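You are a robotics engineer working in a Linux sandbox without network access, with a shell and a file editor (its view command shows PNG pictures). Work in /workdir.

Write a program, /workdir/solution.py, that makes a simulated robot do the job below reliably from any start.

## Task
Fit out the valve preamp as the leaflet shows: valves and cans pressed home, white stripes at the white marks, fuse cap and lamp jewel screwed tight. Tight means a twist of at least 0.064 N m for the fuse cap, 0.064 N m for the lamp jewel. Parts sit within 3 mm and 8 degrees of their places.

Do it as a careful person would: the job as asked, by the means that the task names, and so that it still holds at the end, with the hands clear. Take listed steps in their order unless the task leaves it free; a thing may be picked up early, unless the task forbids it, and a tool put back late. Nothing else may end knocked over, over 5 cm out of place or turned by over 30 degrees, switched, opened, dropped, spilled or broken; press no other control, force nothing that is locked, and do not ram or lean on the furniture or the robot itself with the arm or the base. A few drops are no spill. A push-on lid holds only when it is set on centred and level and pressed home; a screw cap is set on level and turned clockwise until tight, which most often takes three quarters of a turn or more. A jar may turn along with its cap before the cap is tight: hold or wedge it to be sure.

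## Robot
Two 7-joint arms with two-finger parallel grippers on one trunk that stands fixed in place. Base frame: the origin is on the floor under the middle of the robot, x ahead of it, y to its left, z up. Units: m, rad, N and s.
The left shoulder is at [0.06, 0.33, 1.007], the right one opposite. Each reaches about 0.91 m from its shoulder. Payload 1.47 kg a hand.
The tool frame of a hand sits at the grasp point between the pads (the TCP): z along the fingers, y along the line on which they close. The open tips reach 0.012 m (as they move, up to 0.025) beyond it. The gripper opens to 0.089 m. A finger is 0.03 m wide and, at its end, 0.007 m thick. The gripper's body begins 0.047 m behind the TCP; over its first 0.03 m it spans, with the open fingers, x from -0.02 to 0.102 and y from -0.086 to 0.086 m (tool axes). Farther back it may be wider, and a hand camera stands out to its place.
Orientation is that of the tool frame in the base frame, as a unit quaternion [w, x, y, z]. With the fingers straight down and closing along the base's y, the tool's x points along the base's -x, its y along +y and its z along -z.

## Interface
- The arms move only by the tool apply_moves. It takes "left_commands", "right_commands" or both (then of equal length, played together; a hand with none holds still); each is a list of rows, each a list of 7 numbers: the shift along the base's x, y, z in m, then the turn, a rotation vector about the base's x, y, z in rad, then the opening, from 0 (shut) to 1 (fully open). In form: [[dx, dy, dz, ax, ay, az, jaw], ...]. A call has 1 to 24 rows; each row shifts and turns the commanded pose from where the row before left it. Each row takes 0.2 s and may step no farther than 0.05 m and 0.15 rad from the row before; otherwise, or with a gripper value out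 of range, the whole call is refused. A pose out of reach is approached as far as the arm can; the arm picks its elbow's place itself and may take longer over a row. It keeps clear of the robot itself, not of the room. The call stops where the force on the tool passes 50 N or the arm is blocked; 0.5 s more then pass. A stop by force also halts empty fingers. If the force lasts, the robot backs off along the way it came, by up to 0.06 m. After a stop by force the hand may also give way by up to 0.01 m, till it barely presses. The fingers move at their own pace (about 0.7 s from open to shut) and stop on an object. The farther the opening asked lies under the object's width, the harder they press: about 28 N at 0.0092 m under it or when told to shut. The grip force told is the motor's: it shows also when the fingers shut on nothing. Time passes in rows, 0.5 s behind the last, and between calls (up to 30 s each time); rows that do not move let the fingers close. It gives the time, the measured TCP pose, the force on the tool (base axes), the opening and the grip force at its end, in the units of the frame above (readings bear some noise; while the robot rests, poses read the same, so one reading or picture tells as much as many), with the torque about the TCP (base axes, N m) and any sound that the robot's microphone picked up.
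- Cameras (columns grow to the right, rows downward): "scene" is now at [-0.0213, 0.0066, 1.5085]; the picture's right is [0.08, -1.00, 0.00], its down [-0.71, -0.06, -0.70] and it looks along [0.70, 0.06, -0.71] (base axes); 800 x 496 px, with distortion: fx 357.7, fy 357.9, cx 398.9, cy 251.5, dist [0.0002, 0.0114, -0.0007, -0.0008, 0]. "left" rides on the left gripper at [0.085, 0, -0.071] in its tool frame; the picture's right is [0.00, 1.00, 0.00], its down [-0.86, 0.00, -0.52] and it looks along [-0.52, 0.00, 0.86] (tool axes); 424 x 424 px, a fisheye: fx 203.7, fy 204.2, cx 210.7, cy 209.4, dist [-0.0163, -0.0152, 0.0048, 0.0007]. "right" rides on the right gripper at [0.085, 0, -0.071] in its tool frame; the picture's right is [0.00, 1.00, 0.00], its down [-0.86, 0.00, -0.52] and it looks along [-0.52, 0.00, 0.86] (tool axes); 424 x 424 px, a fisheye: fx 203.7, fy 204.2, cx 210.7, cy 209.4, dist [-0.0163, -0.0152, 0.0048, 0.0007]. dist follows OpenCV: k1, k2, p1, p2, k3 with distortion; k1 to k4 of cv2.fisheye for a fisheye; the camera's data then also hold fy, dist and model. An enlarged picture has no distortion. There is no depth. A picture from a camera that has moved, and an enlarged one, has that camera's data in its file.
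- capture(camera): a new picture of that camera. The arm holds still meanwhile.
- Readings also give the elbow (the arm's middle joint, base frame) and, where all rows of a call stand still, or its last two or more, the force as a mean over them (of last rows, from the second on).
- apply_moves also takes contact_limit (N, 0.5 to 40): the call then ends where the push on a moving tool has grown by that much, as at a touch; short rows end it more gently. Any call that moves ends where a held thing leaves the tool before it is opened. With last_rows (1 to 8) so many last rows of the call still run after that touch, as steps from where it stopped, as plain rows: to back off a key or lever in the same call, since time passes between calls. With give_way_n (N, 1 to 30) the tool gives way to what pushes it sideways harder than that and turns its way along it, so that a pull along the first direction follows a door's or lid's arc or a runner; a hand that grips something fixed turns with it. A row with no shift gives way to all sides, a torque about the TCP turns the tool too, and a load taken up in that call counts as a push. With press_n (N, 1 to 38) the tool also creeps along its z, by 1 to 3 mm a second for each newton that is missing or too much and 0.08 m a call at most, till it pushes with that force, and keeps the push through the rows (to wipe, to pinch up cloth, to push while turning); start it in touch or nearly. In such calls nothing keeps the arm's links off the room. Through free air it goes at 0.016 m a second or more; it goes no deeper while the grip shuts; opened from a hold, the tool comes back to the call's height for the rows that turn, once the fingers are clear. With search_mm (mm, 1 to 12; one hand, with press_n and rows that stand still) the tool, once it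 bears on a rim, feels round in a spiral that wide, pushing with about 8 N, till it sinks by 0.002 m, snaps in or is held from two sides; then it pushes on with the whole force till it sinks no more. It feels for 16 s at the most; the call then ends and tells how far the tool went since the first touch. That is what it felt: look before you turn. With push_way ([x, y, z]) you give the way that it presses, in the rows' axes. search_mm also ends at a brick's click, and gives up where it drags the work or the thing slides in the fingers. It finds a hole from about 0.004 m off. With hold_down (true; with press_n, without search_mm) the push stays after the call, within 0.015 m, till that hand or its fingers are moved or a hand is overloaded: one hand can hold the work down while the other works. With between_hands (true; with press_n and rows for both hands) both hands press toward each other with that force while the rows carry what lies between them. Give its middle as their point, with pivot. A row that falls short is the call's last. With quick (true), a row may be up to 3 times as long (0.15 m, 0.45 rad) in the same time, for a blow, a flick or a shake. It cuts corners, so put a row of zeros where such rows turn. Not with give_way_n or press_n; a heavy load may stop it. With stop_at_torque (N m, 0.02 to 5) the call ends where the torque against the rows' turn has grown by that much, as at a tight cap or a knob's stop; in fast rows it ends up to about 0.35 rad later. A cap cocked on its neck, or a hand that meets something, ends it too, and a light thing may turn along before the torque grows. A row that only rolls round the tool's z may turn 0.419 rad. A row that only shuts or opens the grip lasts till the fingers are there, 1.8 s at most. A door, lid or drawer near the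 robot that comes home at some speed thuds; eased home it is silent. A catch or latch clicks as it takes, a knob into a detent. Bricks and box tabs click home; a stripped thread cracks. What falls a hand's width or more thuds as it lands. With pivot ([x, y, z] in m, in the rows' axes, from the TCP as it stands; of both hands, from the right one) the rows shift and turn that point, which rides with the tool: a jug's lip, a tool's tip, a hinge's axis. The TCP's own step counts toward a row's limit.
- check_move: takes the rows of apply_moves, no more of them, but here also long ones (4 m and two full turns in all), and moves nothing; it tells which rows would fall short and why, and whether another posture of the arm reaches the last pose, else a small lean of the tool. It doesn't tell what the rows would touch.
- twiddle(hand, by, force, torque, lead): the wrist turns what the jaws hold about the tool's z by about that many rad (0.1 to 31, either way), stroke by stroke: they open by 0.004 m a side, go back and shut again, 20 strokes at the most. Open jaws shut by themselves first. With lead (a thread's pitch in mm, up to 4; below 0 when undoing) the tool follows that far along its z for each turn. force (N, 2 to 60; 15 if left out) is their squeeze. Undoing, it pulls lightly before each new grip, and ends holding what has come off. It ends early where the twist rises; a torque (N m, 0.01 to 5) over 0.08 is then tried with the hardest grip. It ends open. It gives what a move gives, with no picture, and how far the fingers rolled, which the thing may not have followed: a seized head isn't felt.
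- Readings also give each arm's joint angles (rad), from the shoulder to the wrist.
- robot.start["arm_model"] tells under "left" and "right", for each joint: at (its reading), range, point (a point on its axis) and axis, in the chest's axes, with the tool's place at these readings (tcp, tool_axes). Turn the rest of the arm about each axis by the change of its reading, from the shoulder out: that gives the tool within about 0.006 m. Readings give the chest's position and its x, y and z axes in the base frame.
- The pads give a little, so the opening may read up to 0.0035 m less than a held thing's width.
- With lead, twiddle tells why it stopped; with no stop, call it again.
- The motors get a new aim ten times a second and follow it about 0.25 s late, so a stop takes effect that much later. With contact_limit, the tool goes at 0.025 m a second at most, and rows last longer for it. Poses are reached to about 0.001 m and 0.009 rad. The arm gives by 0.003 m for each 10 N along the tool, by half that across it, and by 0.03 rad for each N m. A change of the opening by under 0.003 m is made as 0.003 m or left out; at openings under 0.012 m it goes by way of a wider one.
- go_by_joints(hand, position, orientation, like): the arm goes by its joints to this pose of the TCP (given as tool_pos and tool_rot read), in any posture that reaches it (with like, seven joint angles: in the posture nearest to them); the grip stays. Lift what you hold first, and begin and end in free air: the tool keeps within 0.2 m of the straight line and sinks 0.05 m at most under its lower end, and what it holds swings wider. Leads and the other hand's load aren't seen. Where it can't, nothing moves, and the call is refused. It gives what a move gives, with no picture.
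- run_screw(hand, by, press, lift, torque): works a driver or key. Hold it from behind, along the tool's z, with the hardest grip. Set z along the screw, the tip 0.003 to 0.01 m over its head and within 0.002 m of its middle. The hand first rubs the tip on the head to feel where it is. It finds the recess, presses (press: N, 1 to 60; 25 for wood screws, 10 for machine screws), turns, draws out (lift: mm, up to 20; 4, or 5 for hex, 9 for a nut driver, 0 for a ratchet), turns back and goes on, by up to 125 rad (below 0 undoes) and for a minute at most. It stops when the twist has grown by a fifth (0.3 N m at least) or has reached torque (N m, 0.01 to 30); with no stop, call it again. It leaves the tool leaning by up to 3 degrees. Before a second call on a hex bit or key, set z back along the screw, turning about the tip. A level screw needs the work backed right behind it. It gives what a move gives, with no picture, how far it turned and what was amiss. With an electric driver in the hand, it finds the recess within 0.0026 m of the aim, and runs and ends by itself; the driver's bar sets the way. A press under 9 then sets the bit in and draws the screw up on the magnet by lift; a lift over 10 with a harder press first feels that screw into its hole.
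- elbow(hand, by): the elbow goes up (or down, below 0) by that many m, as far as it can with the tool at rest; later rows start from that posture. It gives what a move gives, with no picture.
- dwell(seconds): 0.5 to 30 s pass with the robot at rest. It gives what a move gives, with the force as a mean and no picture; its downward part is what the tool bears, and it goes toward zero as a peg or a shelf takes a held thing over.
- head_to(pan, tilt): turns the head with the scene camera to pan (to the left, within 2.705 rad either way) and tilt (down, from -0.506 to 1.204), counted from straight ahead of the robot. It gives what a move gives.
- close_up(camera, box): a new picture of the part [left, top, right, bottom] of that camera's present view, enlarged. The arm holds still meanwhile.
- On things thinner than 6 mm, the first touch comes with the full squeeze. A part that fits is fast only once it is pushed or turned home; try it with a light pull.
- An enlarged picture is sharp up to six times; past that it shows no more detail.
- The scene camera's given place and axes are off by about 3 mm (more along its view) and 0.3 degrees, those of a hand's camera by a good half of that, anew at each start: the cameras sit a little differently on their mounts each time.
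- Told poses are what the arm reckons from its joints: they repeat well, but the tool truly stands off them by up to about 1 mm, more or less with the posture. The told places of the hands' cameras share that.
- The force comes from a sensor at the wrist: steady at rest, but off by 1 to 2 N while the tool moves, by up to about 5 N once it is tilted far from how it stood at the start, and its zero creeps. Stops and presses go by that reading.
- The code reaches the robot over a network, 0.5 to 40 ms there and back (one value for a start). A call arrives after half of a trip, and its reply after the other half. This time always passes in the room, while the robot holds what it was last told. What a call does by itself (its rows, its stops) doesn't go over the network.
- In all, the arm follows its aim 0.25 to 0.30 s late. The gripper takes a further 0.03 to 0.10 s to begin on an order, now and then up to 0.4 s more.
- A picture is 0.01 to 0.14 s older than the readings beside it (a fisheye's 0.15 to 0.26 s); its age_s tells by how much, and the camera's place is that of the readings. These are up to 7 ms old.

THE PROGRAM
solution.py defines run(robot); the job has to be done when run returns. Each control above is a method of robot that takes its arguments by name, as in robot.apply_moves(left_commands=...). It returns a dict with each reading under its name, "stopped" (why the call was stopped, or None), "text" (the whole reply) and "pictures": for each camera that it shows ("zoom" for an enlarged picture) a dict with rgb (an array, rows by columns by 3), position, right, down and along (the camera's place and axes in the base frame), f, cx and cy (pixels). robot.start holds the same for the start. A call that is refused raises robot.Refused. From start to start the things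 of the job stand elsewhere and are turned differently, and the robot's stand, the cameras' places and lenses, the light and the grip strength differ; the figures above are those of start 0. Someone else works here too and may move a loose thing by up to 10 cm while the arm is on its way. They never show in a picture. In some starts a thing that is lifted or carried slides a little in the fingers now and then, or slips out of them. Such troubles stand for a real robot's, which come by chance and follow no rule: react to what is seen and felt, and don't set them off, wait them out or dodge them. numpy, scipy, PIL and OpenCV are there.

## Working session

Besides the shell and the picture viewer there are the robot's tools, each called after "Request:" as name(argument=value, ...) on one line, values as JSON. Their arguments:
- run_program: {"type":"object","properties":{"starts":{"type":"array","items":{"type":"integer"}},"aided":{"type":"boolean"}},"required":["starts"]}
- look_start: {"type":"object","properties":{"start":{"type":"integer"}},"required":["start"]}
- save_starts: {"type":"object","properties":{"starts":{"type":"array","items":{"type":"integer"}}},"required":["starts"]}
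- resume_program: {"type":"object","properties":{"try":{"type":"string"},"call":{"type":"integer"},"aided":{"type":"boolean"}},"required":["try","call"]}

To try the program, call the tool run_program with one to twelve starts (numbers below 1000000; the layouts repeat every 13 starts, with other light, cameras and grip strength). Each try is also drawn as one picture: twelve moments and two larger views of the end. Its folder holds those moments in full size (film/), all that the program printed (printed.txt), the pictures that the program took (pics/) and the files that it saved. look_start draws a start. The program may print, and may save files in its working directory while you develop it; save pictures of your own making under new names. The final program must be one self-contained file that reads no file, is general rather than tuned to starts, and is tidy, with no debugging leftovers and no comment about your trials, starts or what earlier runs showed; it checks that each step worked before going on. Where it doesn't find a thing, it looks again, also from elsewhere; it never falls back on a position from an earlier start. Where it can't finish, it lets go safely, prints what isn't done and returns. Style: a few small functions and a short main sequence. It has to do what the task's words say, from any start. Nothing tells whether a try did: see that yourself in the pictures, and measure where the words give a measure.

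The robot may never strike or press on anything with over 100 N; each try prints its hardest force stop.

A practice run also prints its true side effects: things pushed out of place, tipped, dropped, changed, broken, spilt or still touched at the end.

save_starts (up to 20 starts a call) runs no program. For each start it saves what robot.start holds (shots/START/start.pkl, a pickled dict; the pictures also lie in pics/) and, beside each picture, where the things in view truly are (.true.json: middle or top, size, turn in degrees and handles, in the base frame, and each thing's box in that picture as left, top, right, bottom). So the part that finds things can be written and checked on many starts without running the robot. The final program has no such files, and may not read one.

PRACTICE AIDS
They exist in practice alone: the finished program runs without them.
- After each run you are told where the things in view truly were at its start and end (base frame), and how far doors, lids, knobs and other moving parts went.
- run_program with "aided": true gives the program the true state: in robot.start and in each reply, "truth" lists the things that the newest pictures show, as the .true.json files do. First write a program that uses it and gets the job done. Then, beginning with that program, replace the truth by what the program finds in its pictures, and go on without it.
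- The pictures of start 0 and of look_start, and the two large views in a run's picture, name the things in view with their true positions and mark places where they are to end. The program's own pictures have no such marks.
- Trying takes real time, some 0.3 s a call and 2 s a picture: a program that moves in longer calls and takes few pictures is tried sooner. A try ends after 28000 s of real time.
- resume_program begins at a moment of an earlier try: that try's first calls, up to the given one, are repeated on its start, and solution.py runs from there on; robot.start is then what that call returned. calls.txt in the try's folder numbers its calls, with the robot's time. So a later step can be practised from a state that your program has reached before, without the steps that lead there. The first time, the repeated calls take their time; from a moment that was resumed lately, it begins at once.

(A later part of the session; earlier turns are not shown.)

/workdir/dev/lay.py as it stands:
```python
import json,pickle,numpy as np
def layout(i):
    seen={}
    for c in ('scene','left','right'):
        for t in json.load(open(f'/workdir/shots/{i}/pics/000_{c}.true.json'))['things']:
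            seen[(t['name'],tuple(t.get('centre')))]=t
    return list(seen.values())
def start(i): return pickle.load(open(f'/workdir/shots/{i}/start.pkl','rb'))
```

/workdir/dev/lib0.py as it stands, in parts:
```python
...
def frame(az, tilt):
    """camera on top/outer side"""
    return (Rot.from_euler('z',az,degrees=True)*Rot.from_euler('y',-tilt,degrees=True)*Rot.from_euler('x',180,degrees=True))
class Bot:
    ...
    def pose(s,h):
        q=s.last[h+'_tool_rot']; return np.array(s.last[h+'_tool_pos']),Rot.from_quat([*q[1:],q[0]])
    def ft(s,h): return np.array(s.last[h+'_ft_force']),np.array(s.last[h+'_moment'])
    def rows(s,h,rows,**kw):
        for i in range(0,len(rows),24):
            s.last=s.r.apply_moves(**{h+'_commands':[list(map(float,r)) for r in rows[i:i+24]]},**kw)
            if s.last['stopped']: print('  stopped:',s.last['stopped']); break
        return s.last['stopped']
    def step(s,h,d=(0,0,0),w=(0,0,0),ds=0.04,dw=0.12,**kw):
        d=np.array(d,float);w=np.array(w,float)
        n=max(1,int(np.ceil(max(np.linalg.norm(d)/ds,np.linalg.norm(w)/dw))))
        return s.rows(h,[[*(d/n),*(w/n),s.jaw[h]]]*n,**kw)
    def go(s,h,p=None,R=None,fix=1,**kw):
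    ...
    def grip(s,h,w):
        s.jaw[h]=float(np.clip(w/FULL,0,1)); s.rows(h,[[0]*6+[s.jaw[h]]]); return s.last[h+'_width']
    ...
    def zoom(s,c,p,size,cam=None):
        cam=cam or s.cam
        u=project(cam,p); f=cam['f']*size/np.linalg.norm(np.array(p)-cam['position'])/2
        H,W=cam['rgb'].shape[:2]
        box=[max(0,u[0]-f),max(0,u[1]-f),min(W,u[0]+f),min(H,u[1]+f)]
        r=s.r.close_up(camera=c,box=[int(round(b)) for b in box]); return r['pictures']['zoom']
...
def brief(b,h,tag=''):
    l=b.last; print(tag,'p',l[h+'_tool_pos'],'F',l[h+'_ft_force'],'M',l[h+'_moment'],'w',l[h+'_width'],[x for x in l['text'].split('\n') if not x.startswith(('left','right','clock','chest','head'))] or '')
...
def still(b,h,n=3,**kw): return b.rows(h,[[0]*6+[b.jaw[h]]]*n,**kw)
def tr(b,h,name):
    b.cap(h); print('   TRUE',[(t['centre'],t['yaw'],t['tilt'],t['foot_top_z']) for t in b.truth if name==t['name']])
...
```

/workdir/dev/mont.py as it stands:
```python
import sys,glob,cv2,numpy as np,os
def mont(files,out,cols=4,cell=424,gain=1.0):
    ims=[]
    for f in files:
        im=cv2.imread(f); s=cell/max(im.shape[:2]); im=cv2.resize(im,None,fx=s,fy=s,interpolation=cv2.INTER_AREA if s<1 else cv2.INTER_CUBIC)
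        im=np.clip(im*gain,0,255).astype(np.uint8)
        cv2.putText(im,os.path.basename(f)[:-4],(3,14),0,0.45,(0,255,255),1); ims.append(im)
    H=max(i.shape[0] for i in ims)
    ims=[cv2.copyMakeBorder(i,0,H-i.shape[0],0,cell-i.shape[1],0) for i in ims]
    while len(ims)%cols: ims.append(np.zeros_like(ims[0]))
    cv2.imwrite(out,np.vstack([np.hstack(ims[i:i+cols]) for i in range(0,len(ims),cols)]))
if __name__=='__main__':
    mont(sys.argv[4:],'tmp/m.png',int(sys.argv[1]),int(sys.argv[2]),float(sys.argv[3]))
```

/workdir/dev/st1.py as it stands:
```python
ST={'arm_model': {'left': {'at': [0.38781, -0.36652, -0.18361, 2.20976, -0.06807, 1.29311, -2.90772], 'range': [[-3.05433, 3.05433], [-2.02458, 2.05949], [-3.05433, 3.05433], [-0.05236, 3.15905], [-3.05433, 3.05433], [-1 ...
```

View /workdir/runs/014_start1/pics/704_zoom.png

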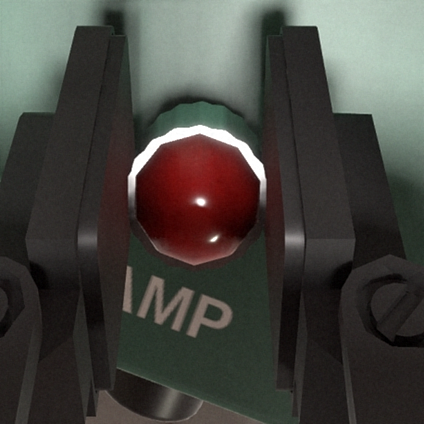

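Request:
resume_program(try="runs/014_start1", call=642, aided=true)

```text
start 1: the program ran to its end; ended at 843 s after 64 calls; force stops 0; side effects: va jewel is still touched; picture: runs/015_start1/film.png
truly, at the start (base frame, m): valve preamp middle [0.811, 0.031, 0.797], turned -91.0 degrees; output valve middle [0.728, 0.343, 0.799], turned -52.0 degrees; rectifier valve middle [0.707, 0.274, 0.789], turned -157.0 degrees; small valve middle [0.644, 0.293, 0.782], turned -107.0 degrees; small valve middle [0.664, 0.362, 0.782], turned -107.0 degrees; small valve middle [0.607, 0.379, 0.782], turned -107.0 degrees; shield can middle [0.693, -0.159, 0.772], turned -103.0 degrees; shield can middle [0.623, -0.22, 0.772], turned -111.0 degrees; shield can middle [0.648, -0.093, 0.772], turned -101.0 degrees; fuse cap middle [0.693, -0.229, 0.753], turned -115.0 degrees; lamp jewel middle [0.551, -0.168, 0.752], turned -108.0 degrees; door lever middle [0.339, 0.522, 1.021], turned to -0.0 degrees (shut 0.0, open 40.0); short block middle [0.567, -0.572, 0.755], turned -92.0 degrees; short block middle [0.569, -0.5, 0.755], turned -88.0 degrees; short block middle [0.566, -0.644, 0.755], turned -94.0 degrees; valve holder middle [0.658, 0.326, 0.75], turned -107.0 degrees
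truly, at the end (base frame, m): valve preamp middle [0.81, 0.031, 0.797], turned -91.0 degrees; fuse middle [0.76, -0.118, 0.799], turned 69.0 degrees; output valve middle [0.853, 0.13, 0.85], turned -90.0 degrees; rectifier valve middle [0.852, 0.052, 0.84], turned -90.0 degrees; small valve middle [0.777, 0.037, 0.827], turned -91.0 degrees; small valve middle [0.778, 0.094, 0.827], turned -121.0 degrees; shield can middle [0.778, 0.151, 0.828], turned -94.0 degrees; shield can middle [0.777, 0.094, 0.828], turned -104.0 degrees; shield can middle [0.777, 0.037, 0.828], turned -93.0 degrees; fuse cap middle [0.693, -0.229, 0.753], turned -115.0 degrees; lamp jewel middle [0.776, -0.024, 0.812], turned -49.0 degrees; preamp leaflet middle [1.029, -0.008, 0.873], turned -94.0 degrees; extra tall block middle [0.727, -0.278, 0.792], turned -94.0 degrees; tall block middle [0.648, -0.285, 0.78], turned -87.0 degrees; door lever middle [0.339, 0.522, 1.021], turned to -0.0 degrees (shut 0.0, open 40.0); extra tall block middle [0.722, -0.348, 0.792], turned -91.0 degrees
truly, parts that move: door lever turns from 0 (shut) to 40 (open) degrees: -0 at the start, -0 to -0 on the way, -0 at the end
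 N']
az 45.1 p [0.7753, -0.0239, 0.8339] F [-2.6, 0.2, 2.7] M [-0.14, 0.07, 0.01] w 0.0208 ['stops so far: 4, the hardest at 50 N']
az 20.4 p [0.7752, -0.0236, 0.8337] F [-3.0, 1.4, 2.3] M [-0.11, 0.06, -0.03] w 0.0208 ['stops so far: 4, the hardest at 50 N']
   TRUE [([0.776, -0.024, 0.813], -172.0, 0, [0.8, 0.825])]
free p [0.7759, -0.024, 0.8344] F [0.4, 0.3, 0.0] M [-0.06, 0.02, 0.04] w 0.0319 ['stops so far: 4, the hardest at 50 N']
az 45.0 p [0.7756, -0.0238, 0.8343] F [-0.2, 0.8, 3.2] M [-0.1, 0.03, 0.01] w 0.0205 ['stops so far: 4, the hardest at 50 N']
az 19.6 p [0.7756, -0.0237, 0.8342] F [-1.1, 1.3, 3.7] M [-0.08, 0.01, -0.01] w 0.0205 ['stops so far: 4, the hardest at 50 N']
   TRUE [([0.776, -0.024, 0.812], 134.0, 0, [0.8, 0.825])]
free p [0.7761, -0.0235, 0.8336] F [0.3, 0.6, 0.2] M [-0.1, 0.03, 0.03] w 0.0325 ['stops so far: 4, the hardest at 50 N']
az 45.3 p [0.7757, -0.0235, 0.8335] F [-0.3, 2.3, 3.3] M [-0.07, -0.02, -0.01] w 0.0205 ['stops so far: 4, the hardest at 50 N']
az 20.0 p [0.7758, -0.0234, 0.8333] F [-0.8, 3.2, 3.1] M [-0.16, -0.06, -0.03] w 0.0205 ['stops so far: 4, the hardest at 50 N']
   TRUE [([0.776, -0.024, 0.812], 86.0, 0, [0.8, 0.825])]
free p [0.776, -0.0242, 0.8331] F [0.3, 0.6, 0.1] M [-0.1, 0.02, 0.03] w 0.0325 ['stops so far: 4, the hardest at 50 N']
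az 45.4 p [0.7755, -0.0239, 0.833] F [-2.7, 0.9, 3.9] M [-0.1, 0.06, 0.02] w 0.0208 ['stops so far: 4, the hardest at 50 N']
az 20.5 p [0.7755, -0.0238, 0.8329] F [0.6, 2.6, 3.0] M [-0.07, -0.03, -0.02] w 0.0208 ['stops so far: 4, the hardest at 50 N']
   TRUE [([0.776, -0.024, 0.812], 36.0, 0, [0.8, 0.825])]
free p [0.7763, -0.0228, 0.8339] F [0.4, 0.7, 0.1] M [-0.12, 0.03, 0.03] w 0.0319 ['stops so far: 4, the hardest at 50 N']
az 45.5 p [0.7764, -0.0227, 0.834] F [-1.1, 0.6, 3.2] M [-0.1, 0.06, 0.0] w 0.0201 ['stops so far: 4, the hardest at 50 N']
az 20.0 p [0.7767, -0.0231, 0.8339] F [-0.9, 1.0, 3.3] M [-0.16, -0.02, -0.02] w 0.0201 ['stops so far: 4, the hardest at 50 N']
   TRUE [([0.776, -0.024, 0.812], -16.0, 0, [0.799, 0.824])]
free p [0.7747, -0.0241, 0.8345] F [0.2, 0.7, 0.2] M [-0.12, 0.02, 0.02] w 0.0319 ['stops so far: 4, the hardest at 50 N']
az 45.1 p [0.775, -0.0244, 0.8345] F [0.6, -0.8, 3.2] M [-0.08, 0.04, 0.1] w 0.0208 ['stops so far: 4, the hardest at 50 N']
az 20.1 p [0.7751, -0.0237, 0.8342] F [-0.5, -1.0, 3.6] M [-0.12, -0.04, 0.25] w 0.0201 ['stops so far: 4, the hardest at 50 N']
   TRUE [([0.776, -0.024, 0.812], -49.0, 0, [0.799, 0.824])]
```

```bash
cd /workdir; cat > dev/e9.py <<'EOF'
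def run(robot):
    b=Bot(robot); b.st=ST; h='right'; b.jaw[h]=0
    p=np.array([0.7757,-0.0238,0.8335])
    for k in range(3):
        b.grip(h,0.032); b.go(h,p,fix=0); b.go(h,p,frame(70,30),fix=0); still(b,h,8); brief(b,h,'free'); F0,M0=b.ft(h); b.grip(h,0)
        b.step(h,(0,0,-0.002)); tr(b,h,'lamp jewel')
        for j in range(10):
            b.rows(h,[[0,0,0,0,0,-np.radians(2.5),0]]*2+[[0]*7]*6); brief(b,h,f'az {b.pose(h)[1].as_euler("ZYX",degrees=True)[0]:.1f}')
            if j%3==0: tr(b,h,'lamp jewel')
    b.grip(h,0.032); still(b,h,4); tr(b,h,'lamp jewel')
    b.zoom(h,p-[0,0,0.025],0.06)
EOF
cat dev/lib0.py dev/st1.py dev/e9.py > solution.py; tail -1 runs/015_start1/calls.txt
```

```text
706 843.3 s close_up
```

Request:
resume_program(try="runs/015_start1", call=706, aided=true)

```text
start 1: the program ran to its end; ended at 934 s after 67 calls; force stops 0; side effects: none; picture: runs/016_start1/film.png
truly, at the start (base frame, m): valve preamp middle [0.811, 0.031, 0.797], turned -91.0 degrees; output valve middle [0.728, 0.343, 0.799], turned -52.0 degrees; rectifier valve middle [0.707, 0.274, 0.789], turned -157.0 degrees; small valve middle [0.644, 0.293, 0.782], turned -107.0 degrees; small valve middle [0.664, 0.362, 0.782], turned -107.0 degrees; small valve middle [0.607, 0.379, 0.782], turned -107.0 degrees; shield can middle [0.693, -0.159, 0.772], turned -103.0 degrees; shield can middle [0.623, -0.22, 0.772], turned -111.0 degrees; shield can middle [0.648, -0.093, 0.772], turned -101.0 degrees; fuse cap middle [0.693, -0.229, 0.753], turned -115.0 degrees; lamp jewel middle [0.551, -0.168, 0.752], turned -108.0 degrees; door lever middle [0.339, 0.522, 1.021], turned to -0.0 degrees (shut 0.0, open 40.0); short block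 middle [0.567, -0.572, 0.755], turned -92.0 degrees; short block middle [0.569, -0.5, 0.755], turned -88.0 degrees; short block middle [0.566, -0.644, 0.755], turned -94.0 degrees; valve holder middle [0.658, 0.326, 0.75], turned -107.0 degrees
truly, at the end (base frame, m): valve preamp middle [0.81, 0.031, 0.797], turned -91.0 degrees; fuse middle [0.76, -0.118, 0.799], turned 69.0 degrees; output valve middle [0.853, 0.13, 0.85], turned -90.0 degrees; rectifier valve middle [0.852, 0.052, 0.84], turned -90.0 degrees; small valve middle [0.777, 0.037, 0.827], turned -91.0 degrees; small valve middle [0.778, 0.094, 0.827], turned -121.0 degrees; shield can middle [0.778, 0.151, 0.828], turned -94.0 degrees; shield can middle [0.777, 0.094, 0.828], turned -104.0 degrees; shield can middle [0.777, 0.037, 0.828], turned -93.0 degrees; fuse cap middle [0.693, -0.229, 0.753], turned -115.0 degrees; lamp jewel middle [0.776, -0.024, 0.812], turned -49.0 degrees; preamp leaflet middle [1.029, -0.008, 0.873], turned -94.0 degrees; extra tall block middle [0.727, -0.278, 0.792], turned -94.0 degrees; tall block middle [0.648, -0.285, 0.78], turned -87.0 degrees; extra tall block middle [0.722, -0.348, 0.792], turned -91.0 degrees; door lever middle [0.339, 0.522, 1.021], turned to -0.0 degrees (shut 0.0, open 40.0)
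truly, parts that move: door lever turns from 0 (shut) to 40 (open) degrees: -0 at the start, -0 to -0 on the way, -0 at the end
0 N']
az 40.5 p [0.7768, -0.0226, 0.8336] F [4.3, 3.9, 1.7] M [0.04, -0.14, 0.11] w 0.0208 ['stops so far: 4, the hardest at 50 N']
az 35.1 p [0.777, -0.0225, 0.8335] F [6.3, 4.9, 0.8] M [-0.12, -0.27, 0.0] w 0.0208 ['stops so far: 4, the hardest at 50 N']
   TRUE [([0.776, -0.024, 0.812], -49.0, 0, [0.799, 0.824])]
az 30.2 p [0.7765, -0.023, 0.8335] F [2.9, 3.3, 1.0] M [0.0, -0.1, 0.0] w 0.0205 ['stops so far: 4, the hardest at 50 N']
az 25.4 p [0.7763, -0.0237, 0.8337] F [2.6, 2.6, 1.7] M [-0.1, -0.17, 0.01] w 0.0201 ['stops so far: 4, the hardest at 50 N']
az 20.7 p [0.7754, -0.0238, 0.8335] F [0.9, 2.9, 2.6] M [-0.12, -0.08, 0.13] w 0.0201 ['stops so far: 4, the hardest at 50 N']
   TRUE [([0.776, -0.024, 0.812], -49.0, 0, [0.799, 0.824])]
free p [0.7753, -0.0237, 0.8329] F [0.1, 0.4, 0.2] M [-0.08, 0.0, 0.02] w 0.0325 ['stops so far: 4, the hardest at 50 N']
   TRUE [([0.776, -0.024, 0.812], -49.0, 0, [0.799, 0.824])]
az 65.2 p [0.7757, -0.0233, 0.8329] F [0.8, 2.0, 3.4] M [-0.1, 0.04, 0.02] w 0.0205 ['stops so far: 4, the hardest at 50 N']
   TRUE [([0.776, -0.024, 0.812], -49.0, 0, [0.799, 0.824])]
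az 60.3 p [0.7761, -0.023, 0.8326] F [3.7, 2.6, 2.4] M [-0.08, 0.0, 0.21] w 0.0201 ['stops so far: 4, the hardest at 50 N']
az 55.5 p [0.7759, -0.0234, 0.8325] F [1.2, 2.8, 2.7] M [-0.17, -0.03, 0.2] w 0.0205 ['stops so far: 4, the hardest at 50 N']
az 50.7 p [0.7758, -0.0235, 0.8324] F [1.9, 3.6, 2.5] M [-0.09, -0.09, 0.27] w 0.0208 ['stops so far: 4, the hardest at 50 N']
   TRUE [([0.776, -0.024, 0.812], -49.0, 0, [0.799, 0.824])]
az 45.6 p [0.7762, -0.0231, 0.8324] F [2.2, 3.4, 2.6] M [-0.11, -0.1, 0.19] w 0.0208 ['stops so far: 4, the hardest at 50 N']
az 40.2 p [0.7766, -0.0229, 0.8324] F [3.7, 4.0, 1.5] M [0.03, -0.05, 0.11] w 0.0208 ['stops so far: 4, the hardest at 50 N']
az 35.0 p [0.7764, -0.0233, 0.8323] F [3.2, 3.7, 1.9] M [0.01, -0.1, 0.04] w 0.0208 ['stops so far: 4, the hardest at 50 N']
   TRUE [([0.776, -0.024, 0.812], -49.0, 0, [0.799, 0.824])]
az 29.7 p [0.7759, -0.0237, 0.8323] F [0.6, 3.4, 2.4] M [0.04, 0.04, -0.01] w 0.0205 ['stops so far: 4, the hardest at 50 N']
az 25.3 p [0.7758, -0.0237, 0.8322] F [0.5, 3.1, 2.9] M [-0.04, 0.0, 0.07] w 0.0201 ['stops so far: 4, the hardest at 50 N']
az 20.5 p [0.7751, -0.0238, 0.8322] F [-0.7, 1.5, 3.2] M [-0.03, -0.04, 0.21] w 0.0201 ['stops so far: 4, the hardest at 50 N']
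   TRUE [([0.776, -0.024, 0.812], -49.0, 0, [0.799, 0.824])]
   TRUE [([0.776, -0.024, 0.812], -49.0, 0, [0.799, 0.824])]
```

```bash
cd /workdir; python3 - <<'EOF'
import cv2,numpy as np
ims=[]
for i in range(12):
    im=cv2.imread(f'shots/{i}/pics/000_scene.png')[130:370,230:630]
    im=cv2.resize(im,None,fx=1.25,fy=1.25,interpolation=cv2.INTER_CUBIC); cv2.putText(im,str(i),(3,14),0,0.5,(0,255,255),1); ims.append(im)
cv2.imwrite('tmp/m.png',np.vstack([np.hstack(ims[i:i+3]) for i in range(0,12,3)]))
EOF
```

```text
(no output)
```

View /workdir/tmp/m.png

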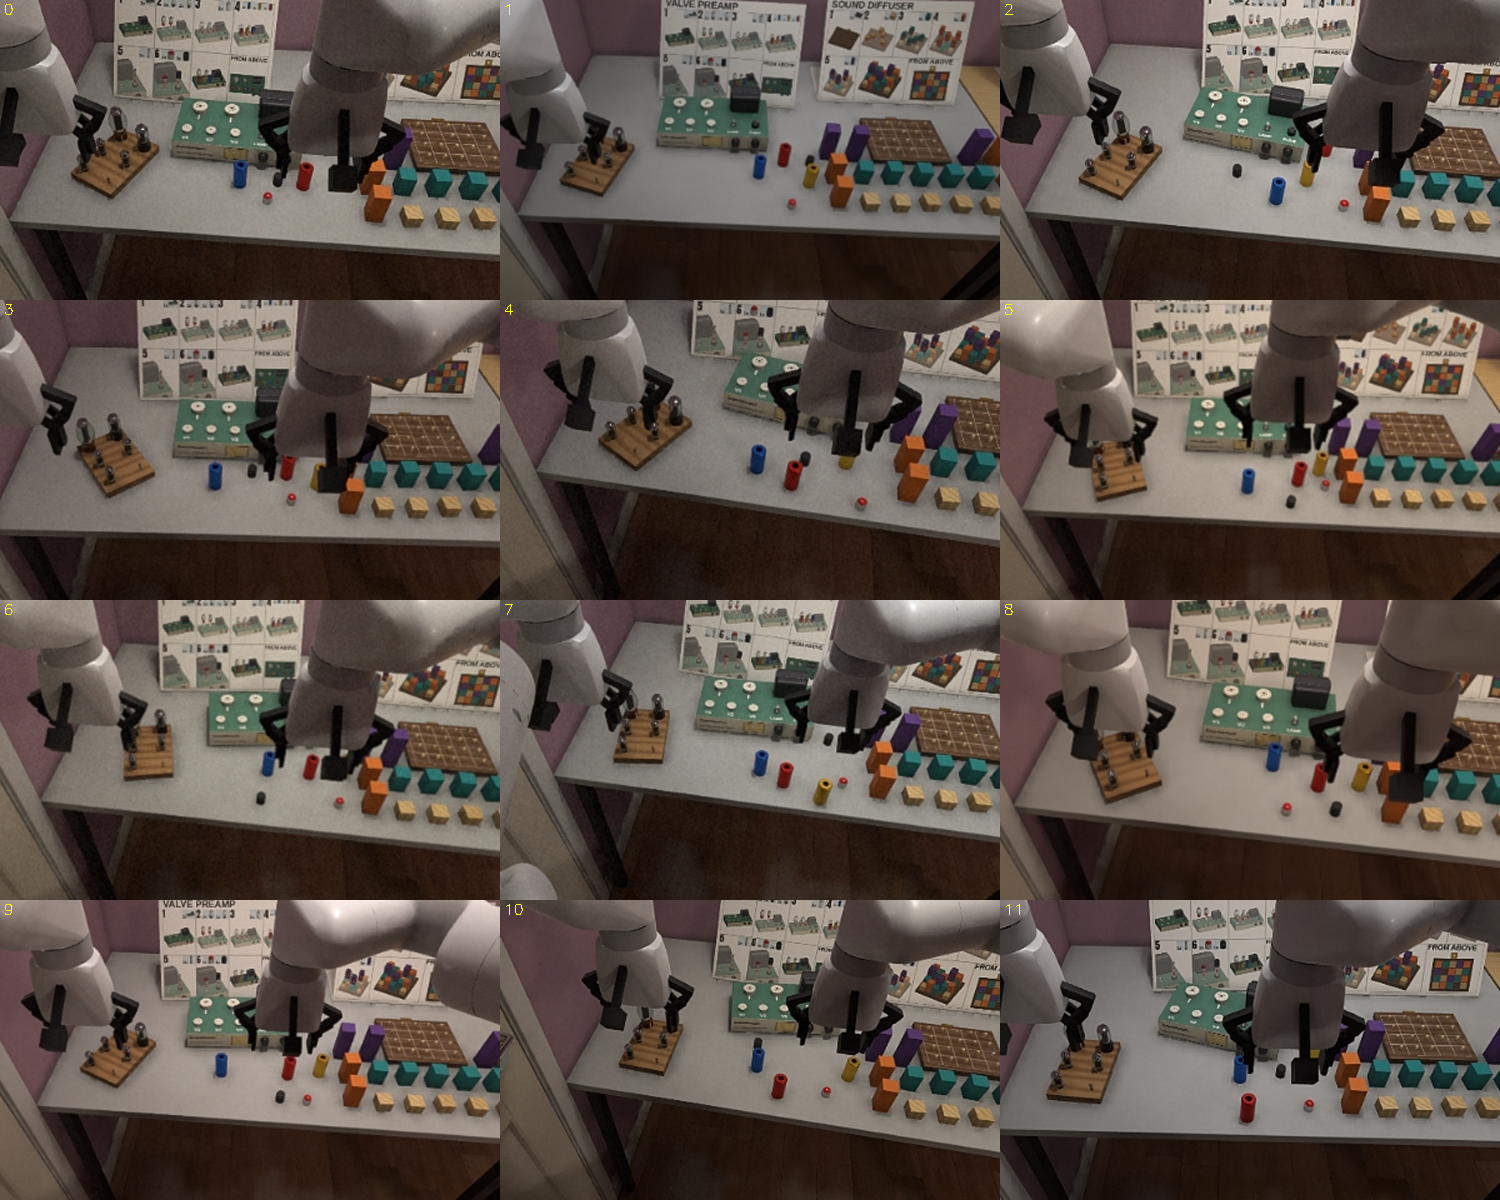

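```bash
cd /workdir; ls runs/013_start1/pics | grep png | grep -c zoom; ls runs/012_start1/pics | grep png | tr '\n' ' ' | cut -c1-1500; echo; for r in runs/0*; do echo -n "$r $(ls $r/pics | grep -c png); "; done
```

```text
0
473_right.png 483_right.png 493_right.png 502_right.png 512_right.png 

runs/002_start1 11; runs/003_start1 3; runs/004_start1 18; runs/005_start1 19; runs/006_start1 3; runs/007_start1 13; runs/008_start1 10; runs/009_start1 19; runs/010_start1 13; runs/011_start1 22; runs/012_start1 5; runs/013_start1 8; runs/014_start1 10; runs/015_start1 9; runs/016_start1 18; 
```

```bash
cd /workdir; python3 dev/mont.py 6 300 1.0 $(ls runs/004_start1/pics/*.png runs/011_start1/pics/*.png | grep -v scene | head -30)
```

```text
(no output)
```

View /workdir/tmp/m.png

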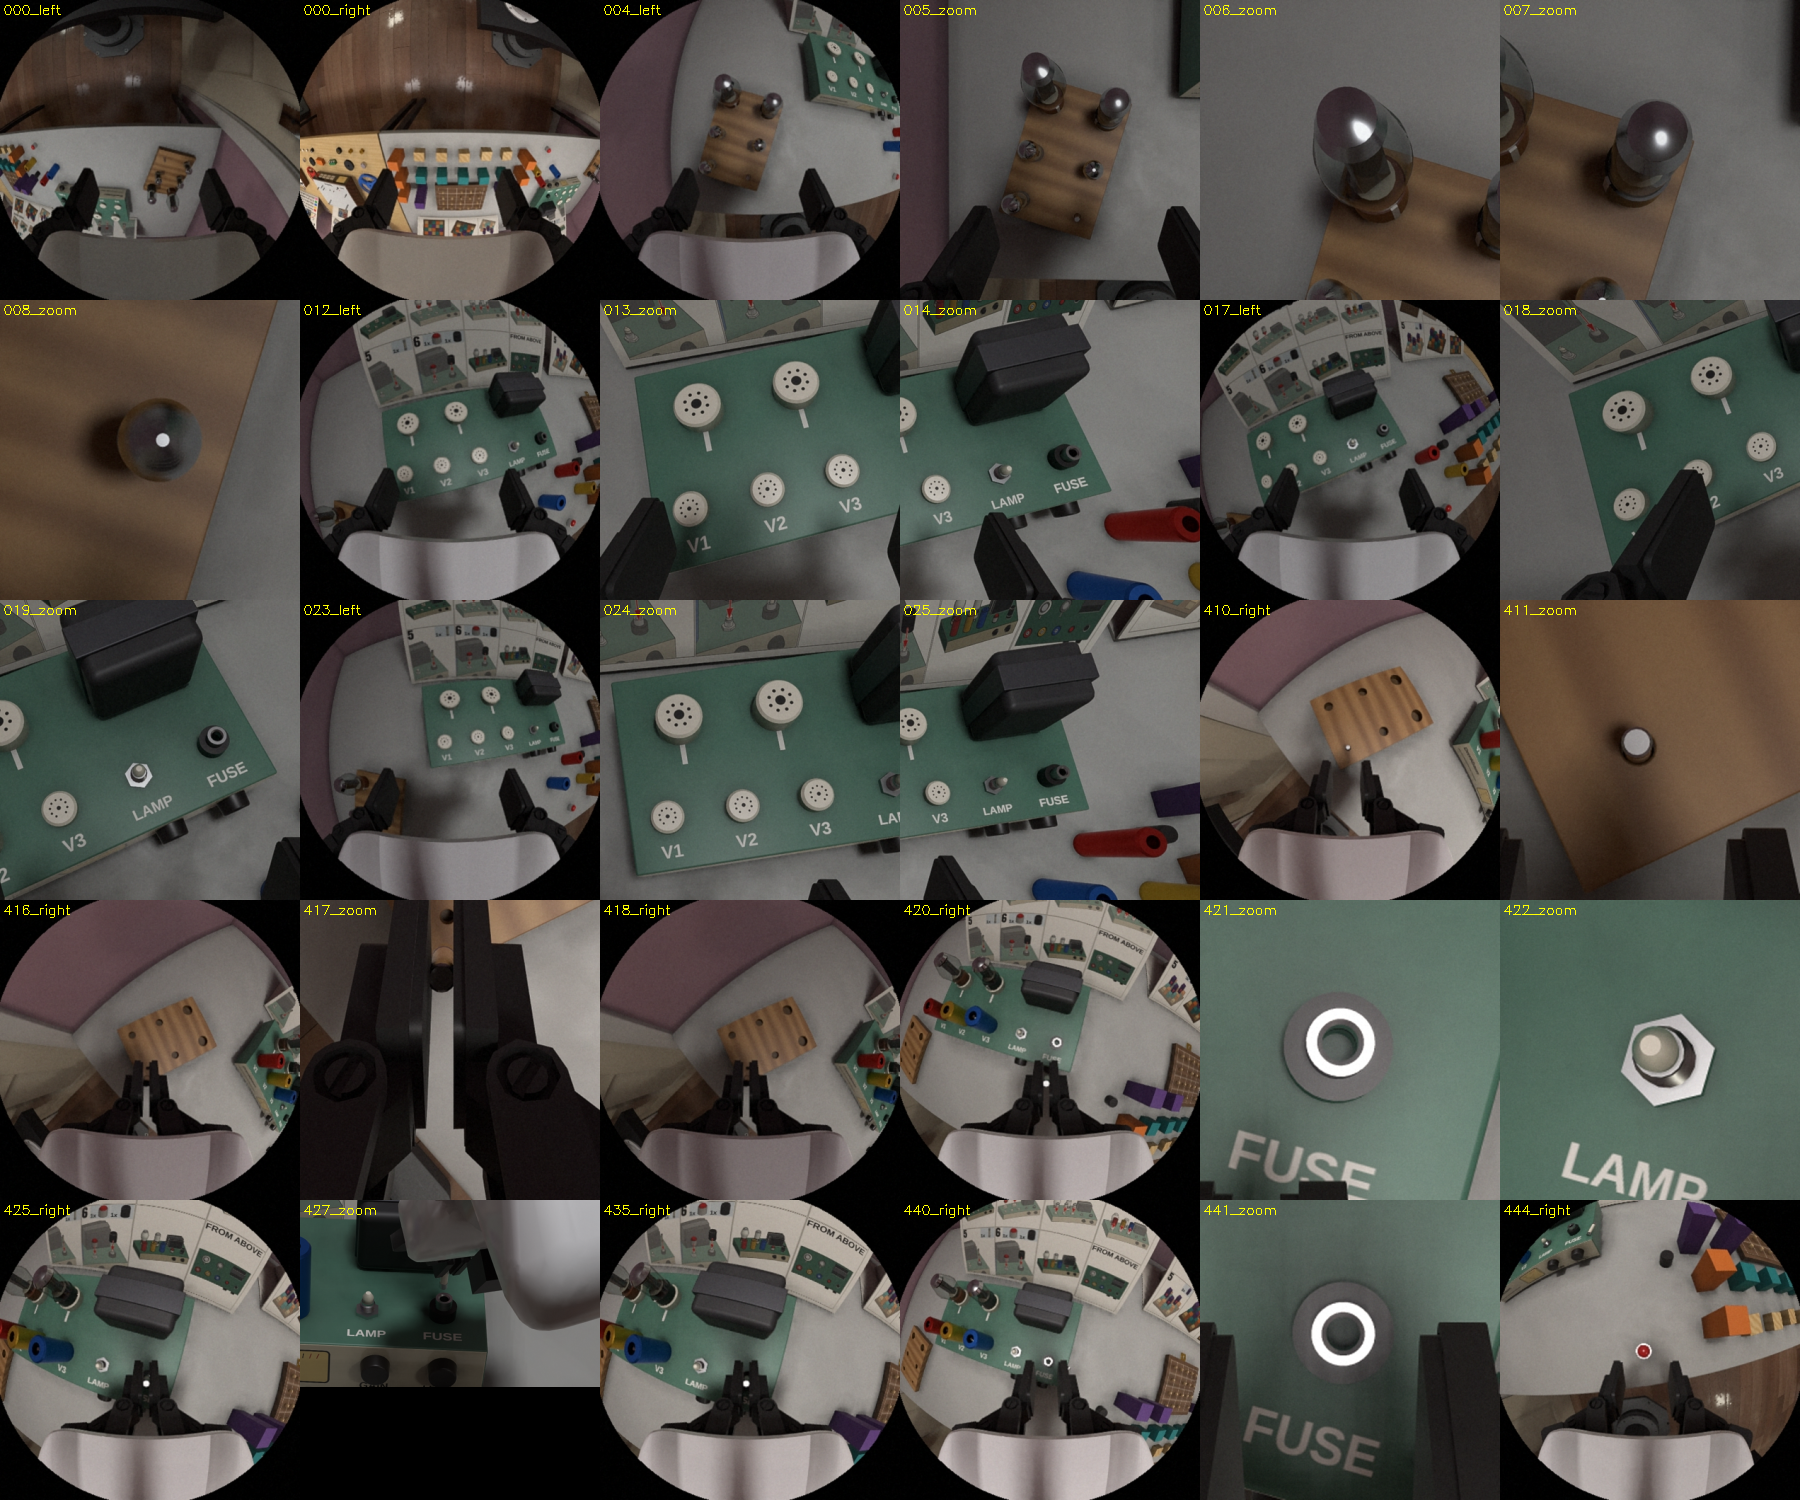

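```bash
cd /workdir; python3 - <<'EOF'
import sys; sys.path.insert(0,'dev')
from lay import *
for i in range(13):
    L=layout(i); s=start(i)
    g=lambda n:[t for t in L if t['name']==n]
    f=lambda t:'(%.3f %.3f %d)'%(t['centre'][0],t['centre'][1],t['yaw'])
    print(i,'amp',*[f(t) for t in g('valve preamp')],'hold',*[f(t) for t in g('valve holder')],'lever',[t['centre'] for t in g('door lever')],'leaf',*[f(t) for t in g('preamp leaflet')],'chest',s['chest position'],np.round(s['chest axes'][0],3))
    print('    ',*[t['name'][-3:]+f(t) for t in L if t['name'] in('shield can','fuse cap','lamp jewel')],'| blk',*[f(t) for t in L if 'block' in t['name'] and t['centre'][1]>-0.31])
print(g('preamp leaflet'),g('shield can')[0],g('door lever'))
print(s['arm_model']['left']['range'])
EOF
cat dev/st1.py | cut -c1-300
```

```text
0 amp (0.772 0.011 -93) hold (0.673 0.293 -117) lever [[0.339, 0.522, 1.021]] leaf chest [0.0, 0.0, 1.0072] [ 1. -0.  0.]
     can(0.641 -0.139 -56) can(0.754 -0.201 -79) can(0.636 0.002 -104) cap(0.644 -0.083 -116) wel(0.591 -0.060 -52) | blk (0.570 -0.282 -94) (0.643 -0.282 -87)
1 amp (0.811 0.031 -91) hold (0.658 0.326 -107) lever [[0.339, 0.522, 1.021]] leaf chest [0.0, 0.0, 1.007] [ 1. -0.  0.]
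     can(0.693 -0.159 -103) can(0.623 -0.220 -111) can(0.648 -0.093 -101) cap(0.693 -0.229 -115) wel(0.551 -0.168 -108) | blk
2 amp (0.809 0.005 -100) hold (0.649 0.300 -110) lever [[0.339, 0.522, 1.021]] leaf chest [0.0, 0.0, 1.007] [ 1. -0.  0.]
     can(0.754 -0.195 -66) can(0.651 -0.143 -80) can(0.589 -0.073 -85) cap(0.656 0.021 -80) wel(0.582 -0.222 -108) | blk (0.570 -0.282 -94)
3 amp (0.782 -0.044 -91) hold lever [[0.339, 0.522, 1.021]] leaf chest [0.0001, 0.0001, 1.0069] [ 1. -0.  0.]
     can(0.661 -0.159 -92) can(0.631 -0.226 -109) can(0.626 0.007 -89) cap(0.661 -0.078 -56) wel(0.583 -0.162 -85) | blk (0.570 -0.282 -94) (0.643 -0.282 -87)
4 amp (0.797 -0.038 -100) hold (0.636 0.280 -120) lever [[0.339, 0.522, 1.021]] leaf chest [0.0, -0.0001, 1.0068] [1. 0. 0.]
     can(0.554 -0.051 -116) can(0.629 -0.162 -70) can(0.583 0.024 -121) cap(0.618 -0.075 -79) wel(0.524 -0.190 -85) | blk (0.570 -0.282 -93)
5 amp (0.780 -0.034 -90) hold (0.629 0.286 -69) lever [[0.339, 0.522, 1.021]] leaf chest [-0.0, -0.0001, 1.0071] [1. 0. 0.]
     can(0.613 -0.169 -98) can(0.649 -0.224 -104) can(0.583 -0.045 -124) cap(0.542 -0.146 -112) wel(0.599 -0.233 -121) | blk (0.570 -0.282 -93)
6 amp (0.816 -0.027 -82) hold (0.677 0.264 -77) lever [[0.339, 0.522, 1.021]] leaf chest [-0.0001, -0.0001, 1.0072] [1. 0. 0.]
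     can(0.654 -0.147 -83) can(0.665 -0.230 -89) can(0.653 -0.044 -67) cap(0.558 -0.032 -90) wel(0.570 -0.212 -92) | blk (0.570 -0.282 -93) (0.643 -0.282 -87)
7 amp (0.779 0.023 -88) hold lever [[0.339, 0.522, 1.021]] leaf chest [-0.0, 0.0002, 1.0071] [ 1. -0.  0.]
     can(0.561 -0.065 -111) can(0.527 -0.150 -90) can(0.588 -0.007 -51) cap(0.711 -0.172 -58) wel(0.578 -0.202 -100) | blk (0.570 -0.282 -94) (0.643 -0.282 -87) (0.727 -0.278 -94)
8 amp (0.798 -0.028 -92) hold (0.630 0.288 -58) lever [[0.339, 0.522, 1.021]] leaf chest [0.0001, -0.0001, 1.0072] [ 1. -0.  0.]
     can(0.627 -0.139 -84) can(0.641 -0.226 -107) can(0.673 -0.042 -96) cap(0.565 -0.172 -90) wel(0.553 -0.074 -123) | blk (0.570 -0.282 -94) (0.643 -0.282 -87)
9 amp (0.805 -0.004 -86) hold lever [[0.339, 0.522, 1.021]] leaf chest [-0.0, -0.0001, 1.0069] [ 1. -0.  0.]
     can(0.639 -0.133 -79) can(0.654 -0.214 -78) can(0.635 0.040 -106) cap(0.560 -0.110 -69) wel(0.558 -0.175 -74) | blk (0.570 -0.282 -94) (0.643 -0.282 -87) (0.727 -0.278 -94)
10 amp (0.841 -0.034 -82) hold (0.651 0.302 -93) lever [[0.339, 0.522, 1.021]] leaf chest [0.0002, -0.0002, 1.0068] [ 1. -0.  0.]
     can(0.558 -0.041 -113) can(0.644 -0.211 -82) can(0.631 0.019 -99) cap(0.706 0.024 -114) wel(0.579 -0.156 -93) | blk (0.570 -0.282 -94) (0.643 -0.282 -87)
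11 amp (0.816 -0.010 -106) hold (0.656 0.311 -95) lever [[0.339, 0.522, 1.021]] leaf chest [-0.0, -0.0001, 1.0071] [1. 0. 0.]
     can(0.539 -0.059 -89) can(0.711 -0.218 -92) can(0.647 -0.046 -77) cap(0.661 -0.139 -106) wel(0.565 -0.192 -92) | blk (0.570 -0.282 -93) (0.643 -0.282 -87)
12 amp (0.817 -0.034 -91) hold (0.671 0.255 -95) lever [[0.339, 0.522, 1.021]] leaf chest [0.0001, -0.0, 1.0068] [ 1. -0.  0.]
     can(0.653 -0.134 -94) can(0.612 -0.215 -77) can(0.649 -0.035 -103) cap(0.551 -0.111 -115) wel(0.698 -0.158 -78) | blk (0.570 -0.282 -94) (0.643 -0.282 -87)
[] {'name': 'shield can', 'centre': [0.653, -0.134, 0.772], 'size': [0.03, 0.03, 0.064], 'yaw': -94.0, 'tilt': 0, 'foot_top_z': [0.74, 0.804], 'box': [216, 224, 231, 251]} [{'name': 'door lever', 'centre': [0.339, 0.522, 1.021], 'handles': [[0.308, 0.444, 1.022]], 'moves': 'turns', 'axis': [0.0, -1.0, 0.0], 'pivot': [0.378, 0.502, 1.02], 'now': -0.0, 'shut_open': [0.0, 40.0]}]
[[-3.05433, 3.05433], [-2.02458, 2.05949], [-3.05433, 3.05433], [-0.05236, 3.15905], [-3.05433, 3.05433], [-1.65806, 3.10669], [-3.05433, 3.05433]]
ST={'arm_model': {'left': {'at': [0.38781, -0.36652, -0.18361, 2.20976, -0.06807, 1.29311, -2.90772], 'range': [[-3.05433, 3.05433], [-2.02458, 2.05949], [-3.05433, 3.05433], [-0.05236, 3.15905], [-3.05433, 3.05433], [-1.65806, 3.10669], [-3.05433, 3.05433]], 'point': [[0.06, 0.33, 0.0], [0.06, 0.33
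```

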